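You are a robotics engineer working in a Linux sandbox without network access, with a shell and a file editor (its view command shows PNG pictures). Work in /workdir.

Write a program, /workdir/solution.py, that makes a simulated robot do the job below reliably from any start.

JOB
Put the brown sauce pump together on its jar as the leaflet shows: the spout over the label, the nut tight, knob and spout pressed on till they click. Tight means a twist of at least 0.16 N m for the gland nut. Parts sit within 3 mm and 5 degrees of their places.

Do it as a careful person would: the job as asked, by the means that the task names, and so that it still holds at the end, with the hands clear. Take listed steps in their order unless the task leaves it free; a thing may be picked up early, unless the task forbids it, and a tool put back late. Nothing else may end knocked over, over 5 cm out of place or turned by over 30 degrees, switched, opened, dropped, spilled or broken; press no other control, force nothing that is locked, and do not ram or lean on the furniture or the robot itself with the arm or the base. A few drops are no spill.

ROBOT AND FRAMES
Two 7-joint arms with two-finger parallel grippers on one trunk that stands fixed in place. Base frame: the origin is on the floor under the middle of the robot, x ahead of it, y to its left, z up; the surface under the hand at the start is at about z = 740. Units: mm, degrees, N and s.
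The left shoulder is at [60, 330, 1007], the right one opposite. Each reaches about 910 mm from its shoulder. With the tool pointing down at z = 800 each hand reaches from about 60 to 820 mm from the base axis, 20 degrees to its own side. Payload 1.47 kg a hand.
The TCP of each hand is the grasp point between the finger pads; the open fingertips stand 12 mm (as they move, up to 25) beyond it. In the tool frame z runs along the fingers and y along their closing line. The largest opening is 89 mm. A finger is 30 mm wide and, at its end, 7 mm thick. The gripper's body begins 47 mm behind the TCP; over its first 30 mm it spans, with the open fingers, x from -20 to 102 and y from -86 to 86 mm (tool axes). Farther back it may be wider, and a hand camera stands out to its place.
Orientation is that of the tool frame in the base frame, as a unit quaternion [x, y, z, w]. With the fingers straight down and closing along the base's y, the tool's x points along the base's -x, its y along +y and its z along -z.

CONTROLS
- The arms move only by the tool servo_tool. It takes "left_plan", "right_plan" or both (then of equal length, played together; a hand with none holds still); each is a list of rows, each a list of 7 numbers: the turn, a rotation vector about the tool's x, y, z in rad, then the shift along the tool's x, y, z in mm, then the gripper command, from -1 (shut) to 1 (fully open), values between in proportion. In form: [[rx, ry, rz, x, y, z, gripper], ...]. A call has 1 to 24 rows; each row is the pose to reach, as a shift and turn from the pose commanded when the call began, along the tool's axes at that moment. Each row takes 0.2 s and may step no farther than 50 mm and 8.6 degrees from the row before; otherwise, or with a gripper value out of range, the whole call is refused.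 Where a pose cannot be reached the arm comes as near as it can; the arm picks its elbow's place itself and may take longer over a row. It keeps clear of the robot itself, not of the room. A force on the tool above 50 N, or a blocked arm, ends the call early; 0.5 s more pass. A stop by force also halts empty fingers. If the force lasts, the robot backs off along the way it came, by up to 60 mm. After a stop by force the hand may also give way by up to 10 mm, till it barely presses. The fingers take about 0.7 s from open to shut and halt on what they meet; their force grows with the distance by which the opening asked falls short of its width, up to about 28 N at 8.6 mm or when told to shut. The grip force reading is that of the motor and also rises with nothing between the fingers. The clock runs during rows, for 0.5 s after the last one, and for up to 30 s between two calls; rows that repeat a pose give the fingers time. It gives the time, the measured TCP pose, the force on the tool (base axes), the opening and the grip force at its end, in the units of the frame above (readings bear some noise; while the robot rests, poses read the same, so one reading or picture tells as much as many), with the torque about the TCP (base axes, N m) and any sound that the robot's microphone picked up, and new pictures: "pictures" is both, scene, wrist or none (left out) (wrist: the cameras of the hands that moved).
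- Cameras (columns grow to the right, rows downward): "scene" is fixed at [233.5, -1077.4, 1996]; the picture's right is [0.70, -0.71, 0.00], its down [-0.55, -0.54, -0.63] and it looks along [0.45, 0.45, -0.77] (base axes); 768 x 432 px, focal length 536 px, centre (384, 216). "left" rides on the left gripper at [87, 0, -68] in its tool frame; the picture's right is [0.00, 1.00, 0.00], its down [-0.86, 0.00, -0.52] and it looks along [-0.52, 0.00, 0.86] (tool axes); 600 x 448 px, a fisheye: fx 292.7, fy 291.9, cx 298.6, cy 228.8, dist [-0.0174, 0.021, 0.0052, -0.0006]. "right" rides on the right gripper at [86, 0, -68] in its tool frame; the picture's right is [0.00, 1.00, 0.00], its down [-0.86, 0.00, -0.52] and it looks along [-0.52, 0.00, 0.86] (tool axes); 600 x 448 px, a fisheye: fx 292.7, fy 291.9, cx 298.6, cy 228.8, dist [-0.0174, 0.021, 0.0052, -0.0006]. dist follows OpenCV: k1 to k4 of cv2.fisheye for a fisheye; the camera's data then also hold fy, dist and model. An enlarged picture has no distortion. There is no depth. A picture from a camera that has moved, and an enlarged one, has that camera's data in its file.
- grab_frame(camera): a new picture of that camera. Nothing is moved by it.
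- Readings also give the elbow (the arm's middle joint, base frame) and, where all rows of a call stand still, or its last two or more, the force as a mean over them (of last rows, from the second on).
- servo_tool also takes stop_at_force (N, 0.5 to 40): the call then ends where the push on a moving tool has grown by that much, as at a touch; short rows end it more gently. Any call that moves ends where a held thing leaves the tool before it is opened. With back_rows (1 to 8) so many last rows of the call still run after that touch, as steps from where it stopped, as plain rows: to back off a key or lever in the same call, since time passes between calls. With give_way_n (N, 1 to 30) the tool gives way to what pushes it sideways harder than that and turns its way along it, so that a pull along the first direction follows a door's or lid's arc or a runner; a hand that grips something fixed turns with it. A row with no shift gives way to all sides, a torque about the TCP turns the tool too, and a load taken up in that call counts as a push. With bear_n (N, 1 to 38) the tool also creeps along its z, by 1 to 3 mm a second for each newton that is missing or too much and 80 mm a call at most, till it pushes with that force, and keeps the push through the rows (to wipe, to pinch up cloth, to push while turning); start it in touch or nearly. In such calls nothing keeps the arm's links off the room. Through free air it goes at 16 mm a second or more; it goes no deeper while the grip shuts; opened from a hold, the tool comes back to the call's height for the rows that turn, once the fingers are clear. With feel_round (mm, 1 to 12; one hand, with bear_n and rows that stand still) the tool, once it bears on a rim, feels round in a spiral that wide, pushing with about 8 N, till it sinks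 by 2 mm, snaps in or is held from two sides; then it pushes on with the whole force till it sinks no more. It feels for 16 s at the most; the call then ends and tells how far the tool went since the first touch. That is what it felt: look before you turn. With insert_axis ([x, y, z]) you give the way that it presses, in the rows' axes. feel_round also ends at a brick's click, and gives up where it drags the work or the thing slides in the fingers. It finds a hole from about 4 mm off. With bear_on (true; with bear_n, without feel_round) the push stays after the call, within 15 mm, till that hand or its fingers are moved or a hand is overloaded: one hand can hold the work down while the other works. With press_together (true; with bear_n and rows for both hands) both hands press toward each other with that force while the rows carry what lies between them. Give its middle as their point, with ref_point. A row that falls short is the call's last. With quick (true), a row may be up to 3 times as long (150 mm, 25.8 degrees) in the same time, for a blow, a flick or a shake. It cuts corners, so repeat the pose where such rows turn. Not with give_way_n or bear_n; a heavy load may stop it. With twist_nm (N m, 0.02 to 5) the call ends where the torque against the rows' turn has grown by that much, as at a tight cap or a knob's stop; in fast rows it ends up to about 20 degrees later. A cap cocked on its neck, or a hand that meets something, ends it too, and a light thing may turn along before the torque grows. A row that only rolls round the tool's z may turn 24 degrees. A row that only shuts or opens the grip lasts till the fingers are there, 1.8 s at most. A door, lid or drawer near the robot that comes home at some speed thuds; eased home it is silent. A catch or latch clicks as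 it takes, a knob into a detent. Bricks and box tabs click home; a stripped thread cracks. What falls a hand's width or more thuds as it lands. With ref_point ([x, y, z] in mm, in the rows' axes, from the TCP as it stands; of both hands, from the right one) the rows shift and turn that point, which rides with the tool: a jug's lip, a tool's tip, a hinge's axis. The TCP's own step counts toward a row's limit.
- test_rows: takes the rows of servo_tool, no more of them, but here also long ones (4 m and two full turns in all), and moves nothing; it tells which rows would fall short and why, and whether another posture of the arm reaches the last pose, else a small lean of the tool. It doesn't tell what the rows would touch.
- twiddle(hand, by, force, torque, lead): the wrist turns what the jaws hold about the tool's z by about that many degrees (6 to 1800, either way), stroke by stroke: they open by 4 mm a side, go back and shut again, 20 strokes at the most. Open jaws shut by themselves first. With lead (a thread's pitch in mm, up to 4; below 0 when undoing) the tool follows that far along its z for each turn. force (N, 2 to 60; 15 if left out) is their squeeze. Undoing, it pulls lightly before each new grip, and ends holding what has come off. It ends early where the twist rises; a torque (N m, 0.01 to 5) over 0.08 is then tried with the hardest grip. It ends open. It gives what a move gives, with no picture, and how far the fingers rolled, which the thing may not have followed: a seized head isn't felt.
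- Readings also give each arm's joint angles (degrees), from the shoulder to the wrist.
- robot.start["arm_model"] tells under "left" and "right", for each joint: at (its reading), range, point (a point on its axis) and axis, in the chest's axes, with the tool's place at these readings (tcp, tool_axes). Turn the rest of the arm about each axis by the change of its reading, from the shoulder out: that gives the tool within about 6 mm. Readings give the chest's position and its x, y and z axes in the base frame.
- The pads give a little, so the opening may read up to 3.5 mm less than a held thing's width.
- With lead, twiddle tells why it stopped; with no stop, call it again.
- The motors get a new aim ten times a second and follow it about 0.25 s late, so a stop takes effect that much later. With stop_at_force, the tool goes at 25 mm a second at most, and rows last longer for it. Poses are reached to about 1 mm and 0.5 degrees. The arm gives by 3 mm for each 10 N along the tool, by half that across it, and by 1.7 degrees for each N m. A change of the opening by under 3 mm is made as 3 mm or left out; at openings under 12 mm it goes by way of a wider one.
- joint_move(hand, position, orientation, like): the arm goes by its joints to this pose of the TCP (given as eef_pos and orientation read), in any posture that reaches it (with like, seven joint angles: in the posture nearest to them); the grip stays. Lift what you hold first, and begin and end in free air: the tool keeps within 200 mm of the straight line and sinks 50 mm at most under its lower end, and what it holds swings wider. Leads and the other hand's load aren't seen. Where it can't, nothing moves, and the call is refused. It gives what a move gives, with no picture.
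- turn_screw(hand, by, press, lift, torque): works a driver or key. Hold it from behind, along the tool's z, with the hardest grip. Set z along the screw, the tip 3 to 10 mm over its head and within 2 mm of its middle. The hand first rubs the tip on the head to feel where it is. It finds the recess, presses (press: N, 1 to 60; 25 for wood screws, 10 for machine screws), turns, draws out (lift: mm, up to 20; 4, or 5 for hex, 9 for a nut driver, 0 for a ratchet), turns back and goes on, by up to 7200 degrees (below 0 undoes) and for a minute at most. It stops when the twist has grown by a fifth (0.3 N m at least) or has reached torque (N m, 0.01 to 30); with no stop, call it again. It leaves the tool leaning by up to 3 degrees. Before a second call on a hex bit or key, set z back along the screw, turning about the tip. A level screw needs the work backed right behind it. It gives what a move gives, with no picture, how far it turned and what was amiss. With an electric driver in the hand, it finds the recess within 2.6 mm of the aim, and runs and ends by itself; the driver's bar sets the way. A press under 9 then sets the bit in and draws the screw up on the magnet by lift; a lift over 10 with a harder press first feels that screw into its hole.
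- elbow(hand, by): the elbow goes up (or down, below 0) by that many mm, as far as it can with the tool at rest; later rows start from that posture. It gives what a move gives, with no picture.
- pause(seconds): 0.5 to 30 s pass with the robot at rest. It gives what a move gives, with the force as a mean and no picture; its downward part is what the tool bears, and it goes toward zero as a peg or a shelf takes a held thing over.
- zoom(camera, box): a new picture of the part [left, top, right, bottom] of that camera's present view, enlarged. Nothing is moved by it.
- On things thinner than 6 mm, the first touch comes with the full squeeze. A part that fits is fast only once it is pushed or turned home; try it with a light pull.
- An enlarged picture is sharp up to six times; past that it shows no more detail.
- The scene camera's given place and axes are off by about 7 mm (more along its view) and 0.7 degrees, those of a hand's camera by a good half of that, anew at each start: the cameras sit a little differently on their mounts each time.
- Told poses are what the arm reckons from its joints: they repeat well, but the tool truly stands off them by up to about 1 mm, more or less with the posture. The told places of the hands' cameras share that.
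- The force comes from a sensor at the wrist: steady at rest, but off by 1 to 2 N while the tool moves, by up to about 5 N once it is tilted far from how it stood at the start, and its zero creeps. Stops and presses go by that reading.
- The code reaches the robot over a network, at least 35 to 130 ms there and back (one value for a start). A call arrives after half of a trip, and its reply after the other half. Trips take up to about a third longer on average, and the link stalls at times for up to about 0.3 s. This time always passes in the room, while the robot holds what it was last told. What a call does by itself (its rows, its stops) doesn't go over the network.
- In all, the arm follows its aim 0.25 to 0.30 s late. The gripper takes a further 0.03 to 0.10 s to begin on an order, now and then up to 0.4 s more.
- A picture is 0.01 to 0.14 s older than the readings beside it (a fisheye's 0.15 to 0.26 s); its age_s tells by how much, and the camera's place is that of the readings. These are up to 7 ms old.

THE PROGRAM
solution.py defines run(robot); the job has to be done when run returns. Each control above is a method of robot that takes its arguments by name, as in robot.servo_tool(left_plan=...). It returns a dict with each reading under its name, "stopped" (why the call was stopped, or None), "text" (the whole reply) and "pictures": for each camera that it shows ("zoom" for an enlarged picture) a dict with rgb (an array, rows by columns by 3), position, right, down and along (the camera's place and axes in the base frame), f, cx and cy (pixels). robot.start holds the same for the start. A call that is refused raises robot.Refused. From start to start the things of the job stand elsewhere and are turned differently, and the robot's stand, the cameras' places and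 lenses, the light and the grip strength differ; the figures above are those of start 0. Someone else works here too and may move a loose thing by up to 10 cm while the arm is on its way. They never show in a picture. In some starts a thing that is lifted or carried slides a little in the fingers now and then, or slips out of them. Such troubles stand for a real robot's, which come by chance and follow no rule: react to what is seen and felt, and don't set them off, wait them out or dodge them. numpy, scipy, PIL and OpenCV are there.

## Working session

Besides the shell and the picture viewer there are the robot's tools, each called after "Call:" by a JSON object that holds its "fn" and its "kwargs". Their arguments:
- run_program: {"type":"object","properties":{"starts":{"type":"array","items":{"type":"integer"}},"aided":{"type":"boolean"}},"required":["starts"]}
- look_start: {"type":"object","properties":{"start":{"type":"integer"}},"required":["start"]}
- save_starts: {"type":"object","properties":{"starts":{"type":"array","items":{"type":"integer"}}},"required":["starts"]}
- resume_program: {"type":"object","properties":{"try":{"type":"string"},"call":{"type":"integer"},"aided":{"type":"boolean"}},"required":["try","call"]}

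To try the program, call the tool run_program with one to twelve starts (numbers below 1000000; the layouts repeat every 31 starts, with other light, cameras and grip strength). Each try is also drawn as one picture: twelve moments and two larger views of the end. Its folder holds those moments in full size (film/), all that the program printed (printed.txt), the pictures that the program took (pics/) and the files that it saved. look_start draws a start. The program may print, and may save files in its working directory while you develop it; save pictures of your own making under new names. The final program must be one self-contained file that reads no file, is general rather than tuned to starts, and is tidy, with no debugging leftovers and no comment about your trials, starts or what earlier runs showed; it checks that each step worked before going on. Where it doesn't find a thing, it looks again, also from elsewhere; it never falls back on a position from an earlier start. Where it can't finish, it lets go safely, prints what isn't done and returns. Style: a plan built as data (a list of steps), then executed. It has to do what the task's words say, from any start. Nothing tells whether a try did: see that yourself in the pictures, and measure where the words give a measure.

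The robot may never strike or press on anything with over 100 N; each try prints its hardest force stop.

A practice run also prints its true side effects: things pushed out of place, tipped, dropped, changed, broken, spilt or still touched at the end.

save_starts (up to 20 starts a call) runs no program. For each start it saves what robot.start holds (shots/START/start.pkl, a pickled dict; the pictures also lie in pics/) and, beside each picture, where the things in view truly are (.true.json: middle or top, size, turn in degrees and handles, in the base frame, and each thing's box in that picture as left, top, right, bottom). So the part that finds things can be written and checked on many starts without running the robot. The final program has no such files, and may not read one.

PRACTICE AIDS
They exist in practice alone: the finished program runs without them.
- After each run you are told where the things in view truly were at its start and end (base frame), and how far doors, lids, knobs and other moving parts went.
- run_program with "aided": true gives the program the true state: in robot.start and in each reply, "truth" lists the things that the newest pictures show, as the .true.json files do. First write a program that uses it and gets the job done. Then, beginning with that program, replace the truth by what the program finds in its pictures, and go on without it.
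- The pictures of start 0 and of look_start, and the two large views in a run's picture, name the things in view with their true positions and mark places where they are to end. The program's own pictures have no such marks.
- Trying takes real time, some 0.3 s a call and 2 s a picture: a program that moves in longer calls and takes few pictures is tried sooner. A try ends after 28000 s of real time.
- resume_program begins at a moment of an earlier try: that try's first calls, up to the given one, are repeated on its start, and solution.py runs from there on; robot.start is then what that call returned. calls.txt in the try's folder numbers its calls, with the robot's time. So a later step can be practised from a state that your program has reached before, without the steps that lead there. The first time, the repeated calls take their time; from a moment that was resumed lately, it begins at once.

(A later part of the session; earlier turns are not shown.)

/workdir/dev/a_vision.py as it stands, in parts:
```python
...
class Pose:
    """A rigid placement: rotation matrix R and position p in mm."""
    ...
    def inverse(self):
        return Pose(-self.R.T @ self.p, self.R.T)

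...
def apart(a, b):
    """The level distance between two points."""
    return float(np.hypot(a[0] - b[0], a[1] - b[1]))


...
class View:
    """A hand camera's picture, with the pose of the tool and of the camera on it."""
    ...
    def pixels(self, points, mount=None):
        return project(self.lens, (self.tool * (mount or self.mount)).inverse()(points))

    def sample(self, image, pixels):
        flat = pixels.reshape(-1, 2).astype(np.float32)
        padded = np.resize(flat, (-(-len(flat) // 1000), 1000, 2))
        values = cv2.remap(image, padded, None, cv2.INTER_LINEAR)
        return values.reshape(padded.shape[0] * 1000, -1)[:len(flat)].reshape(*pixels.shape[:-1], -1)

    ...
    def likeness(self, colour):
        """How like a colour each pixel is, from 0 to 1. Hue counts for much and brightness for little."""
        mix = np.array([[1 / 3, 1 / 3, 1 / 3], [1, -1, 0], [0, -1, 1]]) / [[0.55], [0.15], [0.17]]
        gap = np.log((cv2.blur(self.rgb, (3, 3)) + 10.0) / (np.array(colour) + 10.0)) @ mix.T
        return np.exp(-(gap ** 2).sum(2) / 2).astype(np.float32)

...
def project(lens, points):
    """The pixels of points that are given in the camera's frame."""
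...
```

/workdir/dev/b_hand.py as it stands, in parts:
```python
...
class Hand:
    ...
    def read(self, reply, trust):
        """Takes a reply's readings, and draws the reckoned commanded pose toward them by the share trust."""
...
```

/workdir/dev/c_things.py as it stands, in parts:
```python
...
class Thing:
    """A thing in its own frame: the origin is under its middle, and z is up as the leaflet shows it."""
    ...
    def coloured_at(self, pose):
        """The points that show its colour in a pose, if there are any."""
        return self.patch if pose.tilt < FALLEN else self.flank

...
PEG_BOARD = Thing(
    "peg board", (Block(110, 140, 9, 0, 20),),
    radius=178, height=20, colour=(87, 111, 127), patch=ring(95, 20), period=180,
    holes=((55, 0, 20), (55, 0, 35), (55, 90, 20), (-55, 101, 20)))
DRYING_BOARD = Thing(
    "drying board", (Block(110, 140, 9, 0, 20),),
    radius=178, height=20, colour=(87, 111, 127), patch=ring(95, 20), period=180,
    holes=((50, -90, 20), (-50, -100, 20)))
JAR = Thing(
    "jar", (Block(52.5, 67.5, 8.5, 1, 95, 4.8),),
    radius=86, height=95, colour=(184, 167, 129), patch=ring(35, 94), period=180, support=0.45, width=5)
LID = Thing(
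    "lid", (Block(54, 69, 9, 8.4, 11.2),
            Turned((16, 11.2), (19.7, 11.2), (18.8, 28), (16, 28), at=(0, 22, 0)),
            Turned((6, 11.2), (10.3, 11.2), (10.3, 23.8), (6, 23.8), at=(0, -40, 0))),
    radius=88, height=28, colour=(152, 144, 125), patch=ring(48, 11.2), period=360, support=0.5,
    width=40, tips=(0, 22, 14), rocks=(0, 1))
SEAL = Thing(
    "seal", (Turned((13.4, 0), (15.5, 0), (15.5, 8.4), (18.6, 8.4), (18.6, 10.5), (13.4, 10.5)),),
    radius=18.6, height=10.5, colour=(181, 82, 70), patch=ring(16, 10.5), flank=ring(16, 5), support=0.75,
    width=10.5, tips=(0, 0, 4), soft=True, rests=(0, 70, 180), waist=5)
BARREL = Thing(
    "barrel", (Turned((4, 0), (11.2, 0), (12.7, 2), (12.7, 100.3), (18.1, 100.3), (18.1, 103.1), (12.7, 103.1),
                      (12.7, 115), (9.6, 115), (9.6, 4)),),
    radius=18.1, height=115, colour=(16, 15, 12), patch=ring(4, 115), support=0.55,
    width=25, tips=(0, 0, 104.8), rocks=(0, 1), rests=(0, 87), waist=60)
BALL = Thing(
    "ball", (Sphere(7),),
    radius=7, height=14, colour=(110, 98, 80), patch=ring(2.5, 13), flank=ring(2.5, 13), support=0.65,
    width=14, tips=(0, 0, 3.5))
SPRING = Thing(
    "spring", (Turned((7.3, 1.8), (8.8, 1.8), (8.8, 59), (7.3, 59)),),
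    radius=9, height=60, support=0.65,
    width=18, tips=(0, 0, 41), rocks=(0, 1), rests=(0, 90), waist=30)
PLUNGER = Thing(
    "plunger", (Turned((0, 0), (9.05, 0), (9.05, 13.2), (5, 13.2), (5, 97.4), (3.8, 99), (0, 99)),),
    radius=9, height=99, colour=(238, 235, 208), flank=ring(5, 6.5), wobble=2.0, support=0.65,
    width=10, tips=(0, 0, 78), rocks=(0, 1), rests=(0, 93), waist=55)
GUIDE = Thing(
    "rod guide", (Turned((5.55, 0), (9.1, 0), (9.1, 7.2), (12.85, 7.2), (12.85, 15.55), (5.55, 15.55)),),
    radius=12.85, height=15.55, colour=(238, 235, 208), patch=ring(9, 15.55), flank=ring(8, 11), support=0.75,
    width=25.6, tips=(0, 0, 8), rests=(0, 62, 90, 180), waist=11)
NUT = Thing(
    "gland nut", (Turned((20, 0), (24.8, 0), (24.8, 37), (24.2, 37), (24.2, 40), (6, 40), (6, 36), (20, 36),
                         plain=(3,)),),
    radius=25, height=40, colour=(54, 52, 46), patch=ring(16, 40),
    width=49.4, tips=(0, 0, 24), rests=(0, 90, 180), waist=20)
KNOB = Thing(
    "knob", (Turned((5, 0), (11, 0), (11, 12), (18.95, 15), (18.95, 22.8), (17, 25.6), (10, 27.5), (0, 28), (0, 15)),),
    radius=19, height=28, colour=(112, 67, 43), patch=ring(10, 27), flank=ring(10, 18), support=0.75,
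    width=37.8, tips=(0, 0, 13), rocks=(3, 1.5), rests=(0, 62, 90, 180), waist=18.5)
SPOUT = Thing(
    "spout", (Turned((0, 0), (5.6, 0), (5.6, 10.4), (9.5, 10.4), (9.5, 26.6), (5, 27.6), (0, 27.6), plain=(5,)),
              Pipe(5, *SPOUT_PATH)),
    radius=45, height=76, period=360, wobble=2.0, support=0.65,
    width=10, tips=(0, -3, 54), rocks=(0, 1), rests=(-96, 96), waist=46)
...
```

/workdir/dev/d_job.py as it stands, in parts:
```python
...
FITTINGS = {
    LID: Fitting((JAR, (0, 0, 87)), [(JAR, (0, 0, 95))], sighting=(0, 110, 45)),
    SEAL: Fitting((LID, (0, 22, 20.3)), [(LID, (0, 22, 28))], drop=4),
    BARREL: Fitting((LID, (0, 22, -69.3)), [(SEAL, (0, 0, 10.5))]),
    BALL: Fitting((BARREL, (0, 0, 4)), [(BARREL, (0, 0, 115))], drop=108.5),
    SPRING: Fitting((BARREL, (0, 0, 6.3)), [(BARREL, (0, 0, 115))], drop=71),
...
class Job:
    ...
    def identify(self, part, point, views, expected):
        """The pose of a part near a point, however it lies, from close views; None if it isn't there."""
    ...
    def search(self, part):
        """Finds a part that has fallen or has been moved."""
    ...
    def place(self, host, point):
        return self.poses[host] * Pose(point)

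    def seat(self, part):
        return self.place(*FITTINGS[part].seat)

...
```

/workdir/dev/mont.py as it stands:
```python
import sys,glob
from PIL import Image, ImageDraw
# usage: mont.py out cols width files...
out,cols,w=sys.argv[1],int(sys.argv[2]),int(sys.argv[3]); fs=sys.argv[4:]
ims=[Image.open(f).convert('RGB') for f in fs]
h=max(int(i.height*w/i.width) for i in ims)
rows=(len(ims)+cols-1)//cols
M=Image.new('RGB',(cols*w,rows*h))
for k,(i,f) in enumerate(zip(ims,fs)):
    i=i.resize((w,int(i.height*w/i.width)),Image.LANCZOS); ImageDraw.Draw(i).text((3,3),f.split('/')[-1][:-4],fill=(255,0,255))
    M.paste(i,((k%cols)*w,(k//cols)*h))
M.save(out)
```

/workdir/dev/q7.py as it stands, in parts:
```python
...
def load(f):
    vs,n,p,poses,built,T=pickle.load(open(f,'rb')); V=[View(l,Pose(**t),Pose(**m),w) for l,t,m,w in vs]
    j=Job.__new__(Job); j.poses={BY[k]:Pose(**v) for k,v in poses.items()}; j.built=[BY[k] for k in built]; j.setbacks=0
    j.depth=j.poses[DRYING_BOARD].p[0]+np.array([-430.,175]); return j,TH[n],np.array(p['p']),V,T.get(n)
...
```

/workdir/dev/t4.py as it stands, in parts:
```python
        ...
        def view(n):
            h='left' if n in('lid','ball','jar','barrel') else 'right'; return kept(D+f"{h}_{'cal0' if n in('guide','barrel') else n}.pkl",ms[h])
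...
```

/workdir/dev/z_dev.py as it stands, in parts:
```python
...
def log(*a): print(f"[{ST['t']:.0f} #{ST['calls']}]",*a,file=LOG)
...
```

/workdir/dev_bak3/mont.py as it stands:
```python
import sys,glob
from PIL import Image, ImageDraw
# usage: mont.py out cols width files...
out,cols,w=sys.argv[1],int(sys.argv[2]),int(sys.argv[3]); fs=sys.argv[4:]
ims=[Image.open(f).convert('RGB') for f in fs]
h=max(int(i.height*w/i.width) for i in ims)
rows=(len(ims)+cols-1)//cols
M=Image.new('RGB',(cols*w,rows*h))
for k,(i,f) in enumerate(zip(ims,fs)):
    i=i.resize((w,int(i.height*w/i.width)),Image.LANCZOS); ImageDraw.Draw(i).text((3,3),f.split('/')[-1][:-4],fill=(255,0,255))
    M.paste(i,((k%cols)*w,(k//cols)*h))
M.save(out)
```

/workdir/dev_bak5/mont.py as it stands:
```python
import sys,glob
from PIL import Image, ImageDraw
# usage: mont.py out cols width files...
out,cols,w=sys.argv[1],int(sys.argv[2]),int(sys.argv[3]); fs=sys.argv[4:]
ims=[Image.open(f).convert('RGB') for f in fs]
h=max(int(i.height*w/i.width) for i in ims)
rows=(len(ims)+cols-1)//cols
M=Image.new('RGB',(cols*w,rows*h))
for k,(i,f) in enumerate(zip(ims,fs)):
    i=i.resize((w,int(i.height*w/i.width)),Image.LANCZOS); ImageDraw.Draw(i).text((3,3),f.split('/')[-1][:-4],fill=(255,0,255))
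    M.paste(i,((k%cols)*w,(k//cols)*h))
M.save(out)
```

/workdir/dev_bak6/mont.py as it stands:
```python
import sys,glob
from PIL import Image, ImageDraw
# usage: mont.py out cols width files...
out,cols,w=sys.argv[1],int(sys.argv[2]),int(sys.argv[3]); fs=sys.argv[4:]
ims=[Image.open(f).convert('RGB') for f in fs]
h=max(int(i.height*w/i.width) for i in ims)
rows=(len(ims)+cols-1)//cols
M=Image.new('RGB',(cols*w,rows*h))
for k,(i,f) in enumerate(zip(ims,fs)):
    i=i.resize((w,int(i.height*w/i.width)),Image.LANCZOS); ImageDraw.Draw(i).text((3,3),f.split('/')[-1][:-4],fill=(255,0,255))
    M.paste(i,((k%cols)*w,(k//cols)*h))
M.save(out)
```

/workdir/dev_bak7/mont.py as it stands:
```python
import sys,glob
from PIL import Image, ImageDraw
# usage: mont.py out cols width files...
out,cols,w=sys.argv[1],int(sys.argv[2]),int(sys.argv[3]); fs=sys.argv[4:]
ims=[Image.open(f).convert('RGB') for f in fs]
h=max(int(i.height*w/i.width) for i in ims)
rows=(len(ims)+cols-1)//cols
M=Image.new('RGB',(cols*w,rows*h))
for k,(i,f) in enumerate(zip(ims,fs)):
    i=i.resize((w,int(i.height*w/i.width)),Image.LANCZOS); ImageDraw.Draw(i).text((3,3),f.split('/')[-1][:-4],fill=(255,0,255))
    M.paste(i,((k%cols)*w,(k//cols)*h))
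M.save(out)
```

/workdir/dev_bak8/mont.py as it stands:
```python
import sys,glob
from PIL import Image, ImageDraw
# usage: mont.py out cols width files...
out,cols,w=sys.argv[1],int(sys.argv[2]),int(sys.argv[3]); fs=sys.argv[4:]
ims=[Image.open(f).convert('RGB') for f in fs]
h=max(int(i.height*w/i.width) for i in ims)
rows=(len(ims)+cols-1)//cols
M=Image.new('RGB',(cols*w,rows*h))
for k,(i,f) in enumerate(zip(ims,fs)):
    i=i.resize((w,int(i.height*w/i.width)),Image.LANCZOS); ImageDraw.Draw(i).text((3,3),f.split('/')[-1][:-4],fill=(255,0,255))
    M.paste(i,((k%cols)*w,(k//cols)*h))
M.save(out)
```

```bash
cd /workdir; cat > dev/q16.py <<'E'
import glob,re,numpy as np
rows=[]
for f in sorted(glob.glob('/workdir/runs/0[4-9]*/log.txt')):
    for l in open(f):
        m=re.search(r'examine v(\d+) (.*?) at \[(.*?)\] -> (OK|none) \[(.*?)\] tilt (\d+) sup ([\d.]+) n (\d+) TRUE (\[.*?\]|\?)(?: tilt (\d+))?',l)
        if not m: continue
        p=np.array(m[5].split(),float); t=None if m[9]=='?' else np.array(eval(m[9]))
        ok=t is not None and np.linalg.norm(p-t)<7
        rows.append((m[2],m[4],ok,float(m[7]),int(m[8]),p,int(m[6]),m[10],f.split('/')[-2],m[1]))
for part in sorted({r[0] for r in rows}):
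    R=[r for r in rows if r[0]==part]
    hi=lambda r:r[5][2]>835
    print(part)
    print('  true low ',sorted(r[3] for r in R if r[2] and not hi(r)))
    print('  true high',sorted((r[3],r[6],r[7]) for r in R if r[2] and hi(r)))
    print('  false OK ',[(r[3],r[5].round().tolist(),r[6],r[8],r[9]) for r in R if not r[2] and r[1]=='OK'])
    print('  false none high',sorted(r[3] for r in R if not r[2] and r[1]=='none' and hi(r))[-8:], 'low',sorted(r[3] for r in R if not r[2] and r[1]=='none' and not hi(r))[-8:])
    print('  missed   ',[(r[3],r[8],r[9]) for r in R if r[2] and r[1]=='none'])
E
python3 dev/q16.py | cut -c1-900
```

```text
ball
  true low  [0.82, 0.88, 0.91, 0.93, 0.94]
  true high []
  false OK  []
  false none high [] low []
  missed    []
barrel
  true low  [0.7, 0.71, 0.74, 0.75, 0.75, 0.76, 0.76, 0.76, 0.76, 0.77, 0.78, 0.78, 0.78, 0.79, 0.79, 0.79, 0.79, 0.8]
  true high []
  false OK  []
  false none high [] low [0.16, 0.17, 0.19, 0.21, 0.22, 0.23, 0.32, 0.33]
  missed    []
gland nut
  true low  [0.72, 0.74, 0.82, 0.85, 0.87, 0.87, 0.88, 0.88, 0.89, 0.9, 0.9, 0.91, 0.92]
  true high [(0.89, 2, '2'), (0.9, 3, '3')]
  false OK  []
  false none high [] low [0.11, 0.17]
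  missed    []
knob
  true low  [0.79, 0.82, 0.83, 0.85, 0.85, 0.87, 0.89, 0.91, 0.94, 0.95, 0.96, 0.96, 0.96, 0.97, 0.97]
  true high [(0.97, 0, '1')]
  false OK  []
  false none high [0.48] low [0.01]
  missed    []
lid
  true low  [0.74, 0.75, 0.75, 0.77, 0.78, 0.79, 0.81, 0.82, 0.85]
  true high []
  false OK  []
  false none high [] low [0.14, 0.37]
  missed    []
plunger
  true low  [0.54, 0.65, 0.66, 0.75, 0.75, 0.83, 0.84, 0.85, 0.86, 0.88]
  true high [(0.86, 0, '0'), (0.87, 0, '0')]
  false OK  [(0.69, [605.0, -153.0, 837.0], 0, '062_start159', '61')]
  false none high [] low [0.11, 0.15, 0.15, 0.21, 0.27, 0.34, 0.36, 0.6]
  missed    []
rod guide
  true low  [0.79, 0.86, 0.87, 0.88, 0.89, 0.96, 0.97, 0.98, 0.99]
  true high [(0.96, 0, '0')]
  false OK  [(0.61, [415.0, 34.0, 870.0], 156, '062_start139', '60')]
  false none high [0.41] low [0.45, 0.47, 0.47, 0.51, 0.51, 0.51, 0.53, 0.58]
  missed    []
seal
  true low  [0.58, 0.6, 0.76, 0.82, 0.82, 0.82, 0.83, 0.84, 0.84, 0.86, 0.86, 0.86, 0.86, 0.86, 0.87, 0.87, 0.88, 0.88, 0.89, 0.89, 0.89, 0.89, 0.89, 0.89, 0.9, 0.9, 0.9, 0.9, 0.9, 0.9, 0.9, 0.9, 0.9, 0.91, 0.91, 0.91, 0.91, 0.91, 0.92, 0.92, 0.92, 0.92, 0.92, 0.92, 0.92, 0.92, 0.93, 0.93, 0.93, 0.93, 0.93, 0.93, 0.93, 0.93, 0.94, 0.94, 0.95, 0.96, 0.97, 0.97, 0.98, 0.98, 0.98, 0.98, 0.98, 0.98, 0.98, 0.99, 0.99, 0.99, 0.99, 0.99, 0.99, 0.99, 0.99]
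  true high [(0.39, 4, '67'), (0.39, 16, '79'), (0.4, 16, '79'), (0.41, 5, '67'), (0.42, 4, '67'), (0.42, 170, '79'), (0.47, 169, '91'), (0.48, 0, '28'), (0.54, 13, '28'), (0.64, 65, '67'), (0.67, 85, '87'), (0.72, 87, '87'), (0.73, 87, '87'), (0.8, 0, '0'), (0.83, 0, '0'), (0.84, 0, '0'), (0.84, 0, '0'), (0.87, 14, '16'), (0.89, 40, '39'), (0.9, 46, '46'), (0.91, 0, '0'), (0.91, 0, '0'), (0.91, 23, '24'), (0.91, 38, '36'), (0.91, 39, '38'), (0.92, 40, '40'), (0.92, 49, '49'), (0.93, 38, '37'), (0.93, 38, '38'), (0.93, 40, '39'), (0.93, 49, '49'), (0.94, 31, '31'), (0.94, 36, '36'), (0.94, 39, '39'), (0.95, 0, '0'), (0.95, 24, '24'), (0.95, 41, '41'), (0.95, 42, '42'), (0.95, 49, '50'), (0.96, 25, '23'), (0.97, 0, '0'), (0.97, 15, '15'), (0.97, 15, '15'), (0.97, 16, '16'), (0.97, 24, '24'), (0.97, 25, '23'), (0.98, 0, '0'), (0.98, 10, '10'), (0.98, 15, '15'), (0.98, 23, '24'), (0.99, 0, 
  false OK  []
  false none high [0.52, 0.53, 0.53, 0.53, 0.54, 0.55, 0.55, 0.55] low [0.08, 0.09, 0.31, 0.32, 0.38, 0.39, 0.48, 0.56]
  missed    [(0.48, '042_start77', '22'), (0.54, '042_start77', '48'), (0.39, '047_start2', '22'), (0.42, '047_start2', '93'), (0.41, '047_start2', '107'), (0.42, '047_start4', '28'), (0.4, '047_start4', '41'), (0.39, '047_start4', '119'), (0.47, '047_start6', '88'), (0.58, '055_start6', '9'), (0.97, '062_start155', '30'), (0.87, '062_start157', '39'), (0.91, '062_start157', '49')]
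spout
  true low  [0.3, 0.36, 0.37, 0.42, 0.44, 0.54, 0.57, 0.59, 0.6, 0.6, 0.6, 0.61, 0.62, 0.62, 0.63, 0.63, 0.64, 0.64, 0.64, 0.65, 0.65, 0.65, 0.65, 0.65, 0.65, 0.66, 0.66, 0.66, 0.67, 0.67, 0.67, 0.68, 0.68, 0.68, 0.68, 0.68, 0.68, 0.69, 0.69, 0.69, 0.69, 0.7, 0.7, 0.7, 0.7, 0.7, 0.7, 0.71, 0.71, 0.71, 0.71, 0.71, 0.71, 0.71, 0.71, 0.71, 0.71, 0.71, 0.72, 0.72, 0.72, 0.72, 0.72, 0.72, 0.73, 0.73, 0.73, 0.73, 0.73, 0.73, 0.73, 0.73, 0.73, 0.73, 0.73, 0.73, 0.73, 0.74, 0.74, 0.74, 0.74, 0.74, 0.74, 0.74, 0.75, 0.75, 0.75, 0.75, 0.75, 0.75, 0.75, 0.76, 0.76, 0.76, 0.76, 0.76, 0.76, 0.77, 0.77, 0.77, 0.77, 0.77, 0.77, 0.78, 0.78, 0.78, 0.78, 0.78, 0.79, 0.79, 0.79, 0.79, 0.8, 0.81, 0.85]
  true high [(0.69, 96, '96'), (0.7, 0, '0'), (0.71, 96, '96'), (0.71, 96, '96'), (0.76, 96, '96'), (0.76, 135, '134'), (0.78, 96, '96'), (0.8, 96, '96')]
  false OK  []
  false none high [0.48, 0.49, 0.49, 0.5, 0.51, 0.55, 0.63, 0.66] low [0.87, 0.87, 0.9, 0.92, 0.93, 0.93, 0.94, 0.97]
  missed    [(0.37, '043_start95', '64'), (0.42, '060_start129', '69'), (0.3, '060_start130', '68'), (0.44, '060_start130', '77'), (0.6, '060_start130', '78'), (0.36, '060_start135', '78')]
spring
  true low  [0.43, 0.45, 0.78, 0.78, 0.79, 0.8, 0.83]
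  true high []
  false OK  []
  false none high [] low []
  missed    []
```

```bash
cd /workdir; python3 dev/mont.py /tmp/m1.png 3 500 runs/062_start155/v024_seal_recognise.jpg runs/062_start155/v030_seal_examine.jpg runs/062_start139/v060_guide_examine.jpg $(ls runs/062_start157/v*seal_examine.jpg | head -3); ls runs/062_start157/ | grep seal
```

```text
v022_seal_recognise.jpg
v026_seal_leads.jpg
v027_seal_examine.jpg
v031_seal_examine.jpg
v035_seal_examine.jpg
v039_seal_examine.jpg
v040_seal_leads.jpg
v041_seal_leads.jpg
v042_seal_leads.jpg
v043_seal_leads.jpg
v044_seal_leads.jpg
v045_seal_leads.jpg
v046_seal_leads.jpg
v047_seal_leads.jpg
v048_seal_leads.jpg
v049_seal_examine.jpg
v050_seal_examine.jpg
v051_seal_examine.jpg
v052_seal_examine.jpg
v053_seal_examine.jpg
x027_seal.pkl
x031_seal.pkl
x035_seal.pkl
x039_seal.pkl
x049_seal.pkl
x050_seal.pkl
x051_seal.pkl
x052_seal.pkl
x053_seal.pkl
```

View /tmp/m1.png

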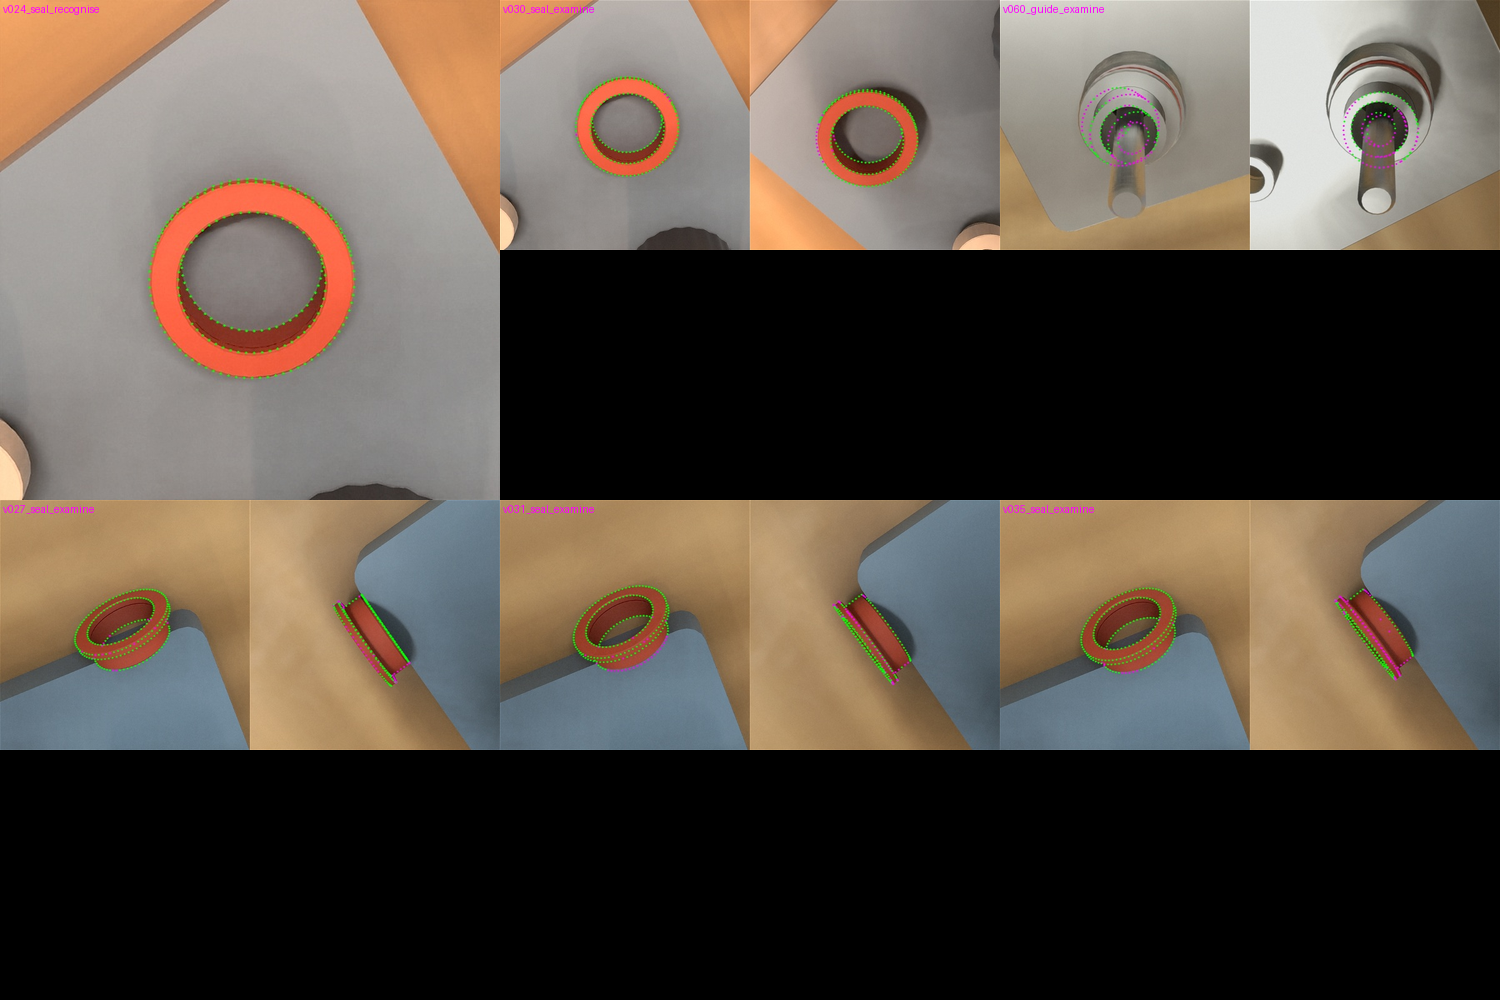

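```bash
cd /workdir; ls runs/062_start155/pics | grep png | head -30 | tr '\n' ' '; python3 dev/mont.py /tmp/m1.png 5 320 $(ls runs/062_start155/pics/*.png | head -4) $(ls runs/062_start155/v0{03,04,05,06,12,14,16,24,26,29,31}*.jpg)
```

```text
000_left.png 000_right.png 000_scene.png 003_left.png 007_right.png 008_scene.png 013_zoom.png 016_zoom.png 020_zoom.png 023_zoom.png 027_zoom.png 030_zoom.png 031_scene.png 038_zoom.png 041_zoom.png 044_zoom.png 048_zoom.png 052_zoom.png 055_zoom.png 056_scene.png 063_zoom.png 066_zoom.png 085_zoom.png 088_zoom.png 092_zoom.png 095_zoom.png 112_zoom.png 116_zoom.png 119_zoom.png 120_scene.png 
```

View /tmp/m1.png

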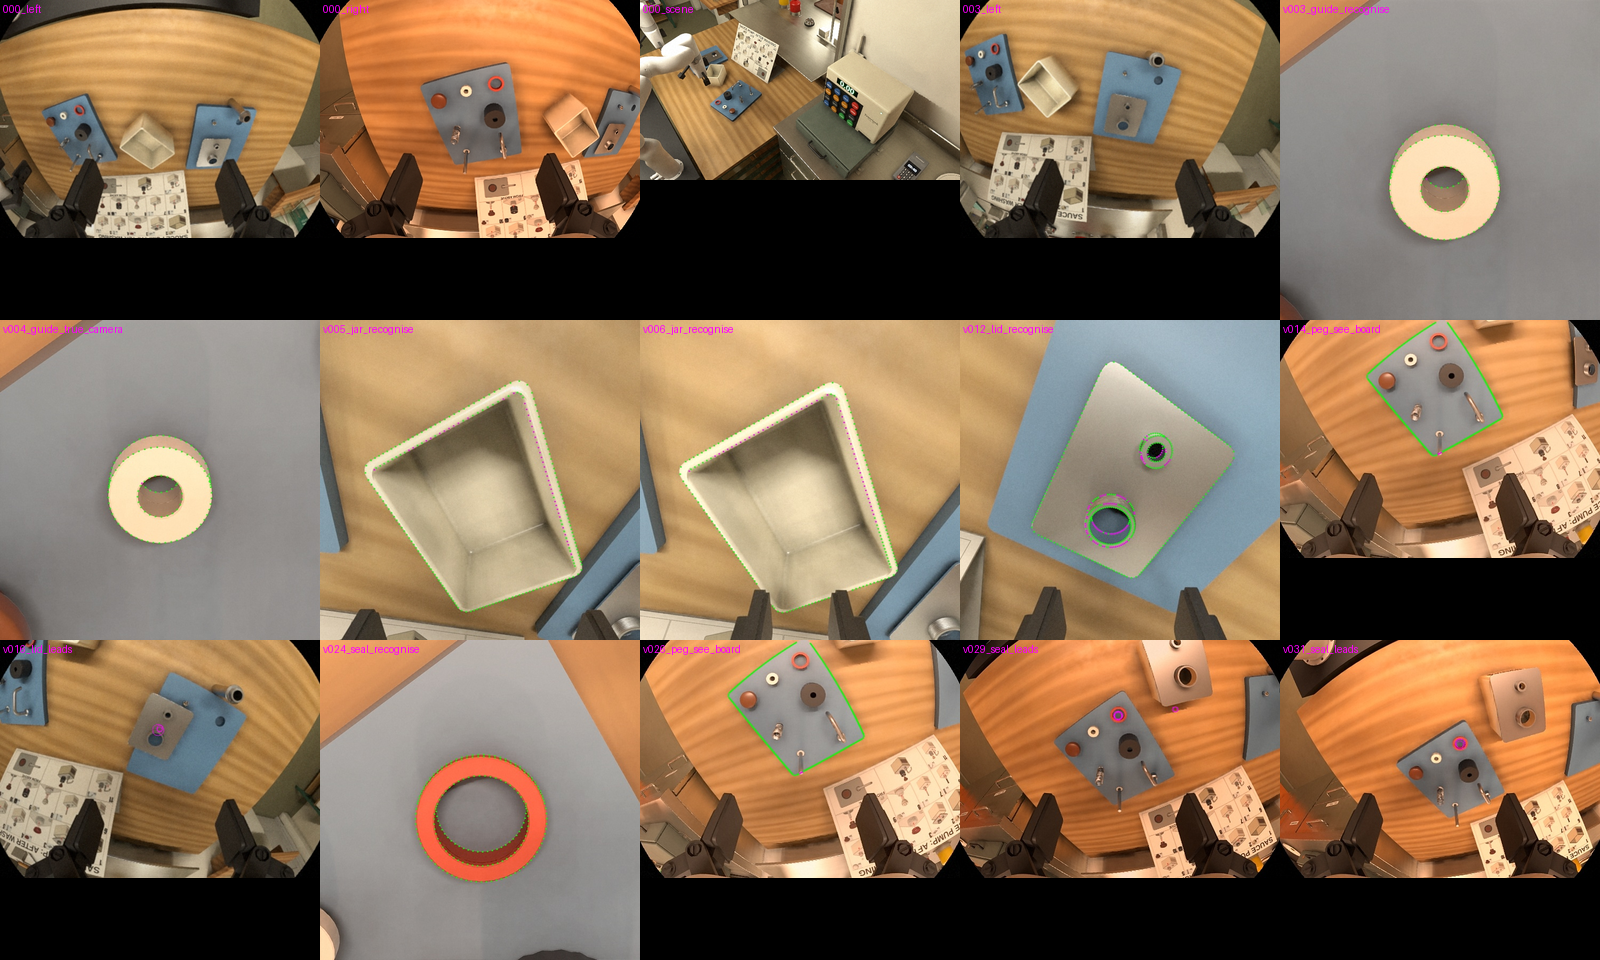

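```bash
cd /workdir; cat > dev/q17.py <<'E'
for f in ('a_vision','b_hand','c_things'): exec(open(f'/workdir/dev/{f}.py').read())
import glob,json,pickle,os
np.set_printoptions(suppress=True,precision=2,linewidth=170)
seen=set(); rows=[]
def med(im,m): return np.median(im[m],0)
for d in sorted(glob.glob('/workdir/runs/0[3-9]*'))[::-1]:
    s=d.split('start')[1]
    if s in seen or not os.path.exists(d+'/state00.pkl'): continue
    f=sorted(glob.glob(d+'/pics/00[1-9]_right.png')); r=sorted(glob.glob(d+'/v*_seal_recognise.jpg'))
    if not f or not r: continue
    seen.add(s)
    j=json.load(open(f[0][:-4]+'.json')); j['rgb']=cv2.imread(f[0])[:,:,::-1].copy()
    cam=Pose(j['position'],np.stack([j[k] for k in('right','down','along')],1))
    v=View(j,Pose(),cam,89); P=Pose(**pickle.load(open(d+'/state00.pkl','rb'))['poses']['peg board'])
    b=np.median(v.sample(v.rgb,v.pixels(P(PEG_BOARD.patch))),0)
    im=cv2.imread(r[0])[:,:,::-1].astype(float)[150:450,150:450]; q=np.log(im[...,0]+10)-np.log(im[...,1]+10)
    m=(q>0.45)&(im[...,2]<im[...,0]*0.6); m&=im[...,0]>=np.percentile(im[...,0][m],50) if m.any() else m
    if m.sum()<500: continue
    c=med(im,m); rows.append((s,b,c))
mix=np.array([[1/3,1/3,1/3],[1,-1,0],[0,-1,1]])
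B=np.array([mix@np.log((b+10)/(np.array(PEG_BOARD.colour)+10)) for s,b,c in rows]); C=np.array([mix@np.log((c+10)/(np.array(SEAL.colour)+10)) for s,b,c in rows])
print(len(rows),'board mean/sd',B.mean(0),B.std(0),'min',B.min(0),'max',B.max(0)); print('seal',C.mean(0),C.std(0),C.min(0),C.max(0)); D=C-B; print('diff',D.mean(0),D.std(0),D.min(0),D.max(0))
print([np.corrcoef(B[:,k],C[:,k])[0,1] for k in range(3)])
for (s,b,c),x,y in zip(rows,B,C):
    if abs(x[1])>.17 or abs(y[1])>.2 or abs(y[2])>.22: print(s,b,c,x,y)
E
python3 dev/q17.py; grep -n "View(" dev/*.py | head -20
```

```text
85 board mean/sd [ 0.06  0.   -0.01] [0.1  0.05 0.04] min [-0.16 -0.12 -0.15] max [0.31 0.26 0.06]
seal [ 0.12 -0.06 -0.08] [0.09 0.03 0.03] [-0.07 -0.14 -0.19] [ 0.32  0.08 -0.  ]
diff [ 0.06 -0.06 -0.07] [0.06 0.03 0.02] [-0.08 -0.18 -0.1 ] [ 0.2  -0.02 -0.03]
[np.float64(0.8003383931642213), np.float64(0.8884148871517472), np.float64(0.893529549533609)]
155 [133.5 128.  124.5] [255. 108.  75.] [ 0.17  0.26 -0.15] [ 0.21  0.08 -0.19]
17 [ 93.5  96.5 105.5] [197.  88.  65.] [-0.08  0.19 -0.04] [ 0.03  0.02 -0.13]
dev/b_hand.py:176:        return View(picture, self.pose, self.mount, self.width)
dev/dbg.py:4:    p,R=pic['tool']; return View(pic,Pose(p,R),mount,pic['width'])
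dev/lib.py:5:    lens,tool,w=pickle.load(open(f,'rb'))[:3]; return View(lens,Pose(**tool),m,w)
dev/lib.py:12:    return [View(l,Pose(**t),Pose(**m),w) for l,t,m,w in vs],n,Pose(**start),[(TH[k].shapes,Pose(**p)) for k,p in screens],T
dev/lib.py:20:    return View(lens,Pose(),Pose(**m),width)
dev/q1.py:3:    vs,T=pickle.load(open(f,'rb')); l,t,m,w=vs[0]; return View(l,Pose(**t),Pose(**m),w)
dev/q13.py:9:    vs,n,pt,poses,built,T=pickle.load(open(f,'rb')); views=[View(l,Pose(**t),Pose(**m),w) for l,t,m,w in vs]
dev/q15.py:3:    vs,n,pt,poses,built,T=pickle.load(open('/workdir/runs/'+f,'rb')); views=[View(l,Pose(**t),Pose(**m),w) for l,t,m,w in vs]
dev/q17.py:14:    v=View(j,Pose(),cam,89); P=Pose(**pickle.load(open(d+'/state00.pkl','rb'))['poses']['peg board'])
dev/q6.py:15:    vs,n,p,poses,built,T=pickle.load(open(f,'rb')); V=[View(l,Pose(**t),Pose(**m),w) for l,t,m,w in vs]
dev/q7.py:7:    vs,n,p,poses,built,T=pickle.load(open(f,'rb')); V=[View(l,Pose(**t),Pose(**m),w) for l,t,m,w in vs]
dev/q8.py:3:    (l,t,m,w),b=pickle.load(open(f,'rb')); v=View(l,Pose(**t),Pose(**m),w); b=Pose(**b)
dev/s2.py:14:    lens,tool,mount,w,pose=pickle.load(open(glob.glob(f)[0],'rb')); return [Pose(**pose),np.array([2,2,1,.3,.3,0.]),[View(lens,Pose(**tool),cal(0)[hand],w)]]
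dev/shapefit.py:5:    lens,tool,w=pickle.load(open(f,'rb'))[:3]; return View(lens,Pose(**tool),m,w)
dev/t1.py:11:        h=Hand(rb,hn); v=View(h.lens,h.pose,h.mount,h.width)
dev/t2.py:14:        h=Hand(rb,hn); v=View(h.lens,h.pose,h.mount,h.width)
```

```bash
cd /workdir; cat dev/dbg.py; cat > dev/q18.py <<'E'
for f in ('a_vision','b_hand','c_things','d_job','dbg'): exec(open(f'/workdir/dev/{f}.py').read())
import pickle,glob,time,sys
np.set_printoptions(suppress=True,precision=2,linewidth=170)
ALL=[JAR,LID,SEAL,BARREL,BALL,SPRING,PLUNGER,GUIDE,NUT,KNOB,SPOUT,PEG_BOARD,DRYING_BOARD]
TH=dict(zip('jar lid seal barrel ball spring plunger guide nut knob spout peg drying'.split(),ALL)); by={t.name:t for t in ALL}
_b=Thing.belied
def b(s,pose,view):
    pts=s.coloured_at(pose); px=view.pixels(pose(pts)); print('   ',pose(s.middle),'%.0f'%pose.tilt,np.median(view.sample(view.rgb,px),0),view.sample(view.likeness(s.colour),px)[:,0]); return _b(s,pose,view)
for g in sys.argv[1:]:
  for f in sorted(glob.glob('/workdir/runs/'+g)):
    vs,n,pt,poses,built,T=pickle.load(open(f,'rb')); views=[View(l,Pose(**t),Pose(**m),w) for l,t,m,w in vs]
    j=Job.__new__(Job); j.poses={by[k]:Pose(**p) for k,p in poses.items()}; j.built=[by[k] for k in built]; j.setbacks=0; j.astray={}; part=TH[n]
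    exp=[j.poses[part],j.seat(part),*(j.place(*g) for g in FITTINGS[part].gates)]
    Thing.belied=lambda *a:False
    r=j.identify(part,np.array(pt['p']),views,exp); print(f)
    if r:
        for v in views: b(part,r,v)
E
python3 dev/q18.py '062_start155/x030*.pkl' '062_start157/x03[59]*.pkl' '062_start138/x*seal.pkl' | head -40
```

```text
< truncated: earlier output is in /tmp/bash_jobs.1000/0803b6ded407/stdout >
5],[0,k,(0.5-o[1])*k-0.5]]),(size,size if crop else int(im.shape[0]*k)),flags=cv2.INTER_CUBIC)
    for sh,pose in items:
        pts,t,n,s,w=match_edges(sh,pose,view,0.7,screens)
        if not len(pts): continue
        u=view.pixels(pose(pts)); ok=(np.abs(((u-t)*n).sum(1)/s)<np.maximum(0.4,0.7/s))&(w>0)
        for q,g in zip((u+0.5-o)*k-0.5,ok):
            cv2.circle(im,(int(q[0]*16),int(q[1]*16)),14,(0,255,0) if g else (255,0,255),-1,cv2.LINE_AA,4)
    return im
def tile(name,ims,cols=4):
    h=max(i.shape[0] for i in ims); w=max(i.shape[1] for i in ims); rows=(len(ims)+cols-1)//cols
    M=np.zeros((rows*h,cols*w,3),np.uint8)
    for k,i in enumerate(ims): M[(k//cols)*h:(k//cols)*h+i.shape[0],(k%cols)*w:(k%cols)*w+i.shape[1]]=i
    cv2.imwrite(name,M[:,:,::-1])
/workdir/runs/062_start155/x030_seal.pkl
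    [466.57 -85.18 765.25] 0 [252.5  75.   45. ] [0.   0.   0.01 0.02 0.03 0.04 0.   0.  ]
    [466.57 -85.18 765.25] 0 [252.   73.5  44. ] [0.   0.   0.01 0.02 0.02 0.02 0.   0.  ]
    [466.57 -85.18 765.25] 0 [225.5  64.5  39. ] [0.01 0.01 0.01 0.02 0.02 0.01 0.   0.  ]
    [466.57 -85.18 765.25] 0 [215.   63.5  38.5] [0.01 0.01 0.01 0.02 0.02 0.02 0.   0.  ]
/workdir/runs/062_start157/x035_seal.pkl
    [ 474.43 -109.53  756.86] 73 [131.   40.5  24.5] [0.11 0.02 0.02 0.07 0.15 0.06 0.09 0.02]
    [ 474.43 -109.53  756.86] 73 [151.  48.  31.] [0.21 0.08 0.04 0.08 0.17 0.08 0.03 0.13]
    [ 474.43 -109.53  756.86] 73 [138.5  43.5  28. ] [0.09 0.07 0.06 0.05 0.22 0.09 0.05 0.01]
    [ 474.43 -109.53  756.86] 73 [68.5 18.5 11.5] [0.01 0.04 0.   0.02 0.17 0.07 0.02 0.  ]
/workdir/runs/062_start157/x039_seal.pkl
    [ 474.23 -108.97  756.32] 70 [134.   43.5  28. ] [0.13 0.06 0.03 0.12 0.19 0.08 0.04 0.03]
    [ 474.23 -108.97  756.32] 70 [131.5  42.5  27.5] [0.1  0.05 0.04 0.08 0.23 0.06 0.02 0.1 ]
    [ 474.23 -108.97  756.32] 70 [138.   44.5  27.5] [0.08 0.12 0.06 0.08 0.24 0.07 0.04 0.02]
    [ 474.23 -108.97  756.32] 70 [110.5  41.5  26. ] [0.19 0.22 0.01 0.06 0.19 0.04 0.02 0.  ]
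/workdir/runs/062_start138/x025_seal.pkl
    [449.31  98.62 756.32] 74 [147.   55.5  38. ] [0.41 0.04 0.01 0.   0.36 0.04 0.03 0.03]
    [449.31  98.62 756.32] 74 [115.   39.5  23.5] [0.33 0.09 0.04 0.02 0.3  0.05 0.05 0.02]
    [449.31  98.62 756.32] 74 [83.5 32.5 20.5] [0.   0.   0.1  0.03 0.29 0.07 0.12 0.33]
    [449.31  98.62 756.32] 74 [79.5 25.  15. ] [0.   0.   0.03 0.01 0.15 0.02 0.23 0.07]
/workdir/runs/062_start138/x029_seal.pkl
/workdir/runs/062_start138/x031_seal.pkl
    [426.44  80.88 750.22] 22 [186.   65.5  45.5] [0.16 0.29 0.35 0.36 0.52 0.37 0.39 0.16]
    [426.44  80.88 750.22] 22 [192.5  72.   50. ] [0.26 0.32 0.49 0.45 0.46 0.5  0.48 0.23]
    [426.44  80.88 750.22] 22 [172.   67.5  47.5] [0.38 0.43 0.26 0.61 0.59 0.56 0.56 0.32]
    [426.44  80.88 750.22] 22 [177.5  67.5  48.5] [0.33 0.34 0.42 0.55 0.51 0.52 0.58 0.28]
/workdir/runs/062_start138/x035_seal.pkl
    [426.65  80.98 750.22] 22 [181.   68.5  49.5] [0.19 0.31 0.4  0.42 0.47 0.44 0.38 0.25]
    [426.65  80.98 750.22] 22 [191.  70.  50.] [0.24 0.41 0.42 0.46 0.5  0.46 0.43 0.31]
    [426.65  80.98 750.22] 22 [178.  69.  52.] [0.44 0.41 0.37 0.64 0.61 0.51 0.58 0.37]
    [426.65  80.98 750.22] 22 [158.   60.5  43.5] [0.31 0.36 0.26 0.53 0.54 0.58 0.51 0.28]
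/workdir/runs/062_start138/x039_seal.pkl
    [426.54  81.13 750.22] 22 [169.   61.   42.5] [0.17 0.35 0.32 0.33 0.41 0.41 0.37 0.19]
    [426.54  81.13 750.22] 22 [195.   72.5  52. ] [0.25 0.41 0.45 0.49 0.48 0.46 0.47 0.24]
    [426.54  81.13 750.22] 22 [175.   67.   48.5] [0.43 0.5  0.4  0.63 0.61 0.59 0.59 0.37]
    [426.54  81.13 750.22] 22 [165.5  62.5  46.5] [0.29 0.29 0.33 0.64 0.53 0.47 0.52 0.27]
/workdir/runs/062_start138/x043_seal.pkl
    [426.73  81.   750.22] 23 [172.   63.5  44.5] [0.24 0.34 0.43 0.41 0.47 0.44 0.19 0.23]
    [426.73  81.   750.22] 23 [202.5  78.   56.5] [0.41 0.47 0.46 0.53 0.46 0.5  0.3  0.23]
    [426.73  81.   750.22] 23 [175.5  69.   49. ] [0.39 0.36 0.52 0.6  0.66 0.65 0.44 0.41]
Still running in the background as job /tmp/bash_jobs.1000/0803b6ded407 (pid 15642).
```

```bash
kill -- -$(cat /tmp/bash_jobs.1000/0803b6ded407/pid) 2>/dev/null; cd /workdir; sed -n 5,14p dev/dbg.py; ls runs/*/v*_recognise.pkl | wc -l;  ls runs/*/v*_see_held.pkl | wc -l; ls runs/*/x*.pkl | wc -l
```

```text
def overlay(view,items,size=400,screens=(),crop=False):
    im=view.rgb.copy(); k=size/im.shape[1]; im=(255*(im/255.)**0.75).astype(np.uint8); o=np.zeros(2)
    if crop:
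        sh,pose=items[0]; pts,_=shown_edges(sh,pose,view,1.5)
        if len(pts):
            u=view.pixels(pose(pts)); c=(u.min(0)+u.max(0))/2; h=(u.max(0)-u.min(0)).max()*0.6+6
            o=c-h; k=size/(2*h)
    im=cv2.warpAffine(im,np.array([[k,0,(0.5-o[0])*k-0.5],[0,k,(0.5-o[1])*k-0.5]]),(size,size if crop else int(im.shape[0]*k)),flags=cv2.INTER_CUBIC)
    for sh,pose in items:
        pts,t,n,s,w=match_edges(sh,pose,view,0.7,screens)
793
223
1074
```

```bash
cd /workdir; cat > dev/q19.py <<'E'
for f in ('a_vision','b_hand','c_things'): exec(open(f'/workdir/dev/{f}.py').read())
import glob,json,pickle,os,re,collections
np.set_printoptions(suppress=True,precision=2,linewidth=170)
ALL=[JAR,LID,SEAL,BARREL,BALL,SPRING,PLUNGER,GUIDE,NUT,KNOB,SPOUT,PEG_BOARD,DRYING_BOARD]
TH=dict(zip('jar lid seal barrel ball spring plunger guide nut knob spout peg drying'.split(),ALL))
out=collections.defaultdict(list); casts=[]
for d in sorted(glob.glob('/workdir/runs/0[3-9]*'))[::-1]:
    if not os.path.exists(d+'/state02.pkl'): continue
    st=pickle.load(open(d+'/state02.pkl','rb')); st0=pickle.load(open(d+'/state00.pkl','rb')); cast=[]
    try:
      for h,bn in (('left','drying board'),('right','peg board')):
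        f=sorted(glob.glob(d+f'/pics/00[1-9]_{h}.png'))[0]
        j=json.load(open(f[:-4]+'.json')); j['rgb']=cv2.imread(f)[:,:,::-1].copy()
        v=View(j,Pose(),Pose(j['position'],np.stack([j[k] for k in('right','down','along')],1)),89); P=Pose(**st0['poses'][bn])
        cast.append(np.median(v.sample(v.rgb,v.pixels(P(PEG_BOARD.patch))),0))
    except IndexError: continue
    casts.append((d,cast))
    def add(kind,n,pose,l,t,m):
        th=TH[n]; pts=th.coloured_at(pose)
        if pts is None: return
        k=int(np.argmin([np.abs(m['p']-q['p']).sum() for q in st['mounts']]))
        px=project(l,(Pose(**t)*Pose(**m)).inverse()(pose(pts))); px=np.clip(px.round().astype(int),0,[l['rgb'].shape[1]-1,l['rgb'].shape[0]-1])
        out[n,kind].append((cv2.blur(l['rgb'],(3,3))[px[:,1],px[:,0]].astype(float),cast[k],d[14:]))
    for f in glob.glob(d+'/v*_recognise.pkl'):
        vs,n,start,_,T=pickle.load(open(f,'rb')); t=T.get(n)
        if t and apart(t['centre'],start['p'])<3: add('stand',n,Pose(**start),*vs[0][:3])
    L=open(d+'/log.txt').read()
    for f in glob.glob(d+'/x*.pkl'):
        try: vs,n,pt,poses,built,T=pickle.load(open(f,'rb'))
        except Exception: continue
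        t=T.get(n)
        if t and t['tilt']<4 and apart(t['centre'],pt['p'])<20:
            for v in vs[::3]: add('stand',n,Pose([*t['centre'][:2],t['foot_top_z'][0]]),*v[:3])
pickle.dump((dict(out),casts),open('/tmp/col.pkl','wb'))
mix=np.array([[1/3,1/3,1/3],[1,-1,0],[0,-1,1]])
for k in (0,1):
    c=np.array([x[1][k] for x in casts]); g=np.log(c)@mix.T; print('board',k,np.median(c,0),g.std(0),g.min(0)-np.median(g,0),g.max(0)-np.median(g,0))
for (n,kind),R in out.items():
    raw=np.array([np.median(r[0],0) for r in R]); c=np.array([r[1] for r in R])/PEG_BOARD.colour; c/=c.prod(1,keepdims=True)**(1/3)
    a=np.log(raw+10)@mix.T; b=np.log(raw/c+10)@mix.T
    print(n,len(R),TH[n].colour,'raw',np.median(raw,0),'sd',a.std(0),'balanced',np.median(raw/c,0).round(),'sd',b.std(0))
E
timeout 550 python3 dev/q19.py
```

```text
board 0 [ 99.  124.5 146. ] [0.11 0.04 0.03] [-0.31 -0.09 -0.08] [0.28 0.14 0.1 ]
board 1 [ 94.  118.5 133.5] [0.1  0.05 0.04] [-0.24 -0.13 -0.15] [0.27 0.28 0.08]
barrel 40 (16, 15, 12) raw [35.   27.75 16.5 ] sd [0.22 0.08 0.16] balanced [36. 28. 17.] sd [0.22 0.09 0.16]
seal 82 (181, 82, 70) raw [162.75  64.25  48.  ] sd [0.38 0.33 0.07] balanced [161.  65.  47.] sd [0.38 0.34 0.06]
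lid 24 (152, 144, 125) raw [117.   115.25 101.25] sd [0.17 0.03 0.02] balanced [121. 114.  98.] sd [0.17 0.02 0.02]
nut 34 (54, 52, 46) raw [52.25 47.5  42.  ] sd [0.1  0.03 0.02] balanced [51. 48. 43.] sd [0.1  0.03 0.02]
guide 12 (238, 235, 208) raw [197.   190.75 163.  ] sd [0.29 0.03 0.03] balanced [199. 191. 164.] sd [0.29 0.02 0.02]
knob 24 (112, 67, 43) raw [107.5   64.75  39.5 ] sd [0.13 0.04 0.05] balanced [110.  64.  39.] sd [0.13 0.04 0.04]
ball 2 (110, 98, 80) raw [116.    99.75  82.  ] sd [0.11 0.02 0.01] balanced [118. 101.  80.] sd [0.11 0.02 0.01]
```

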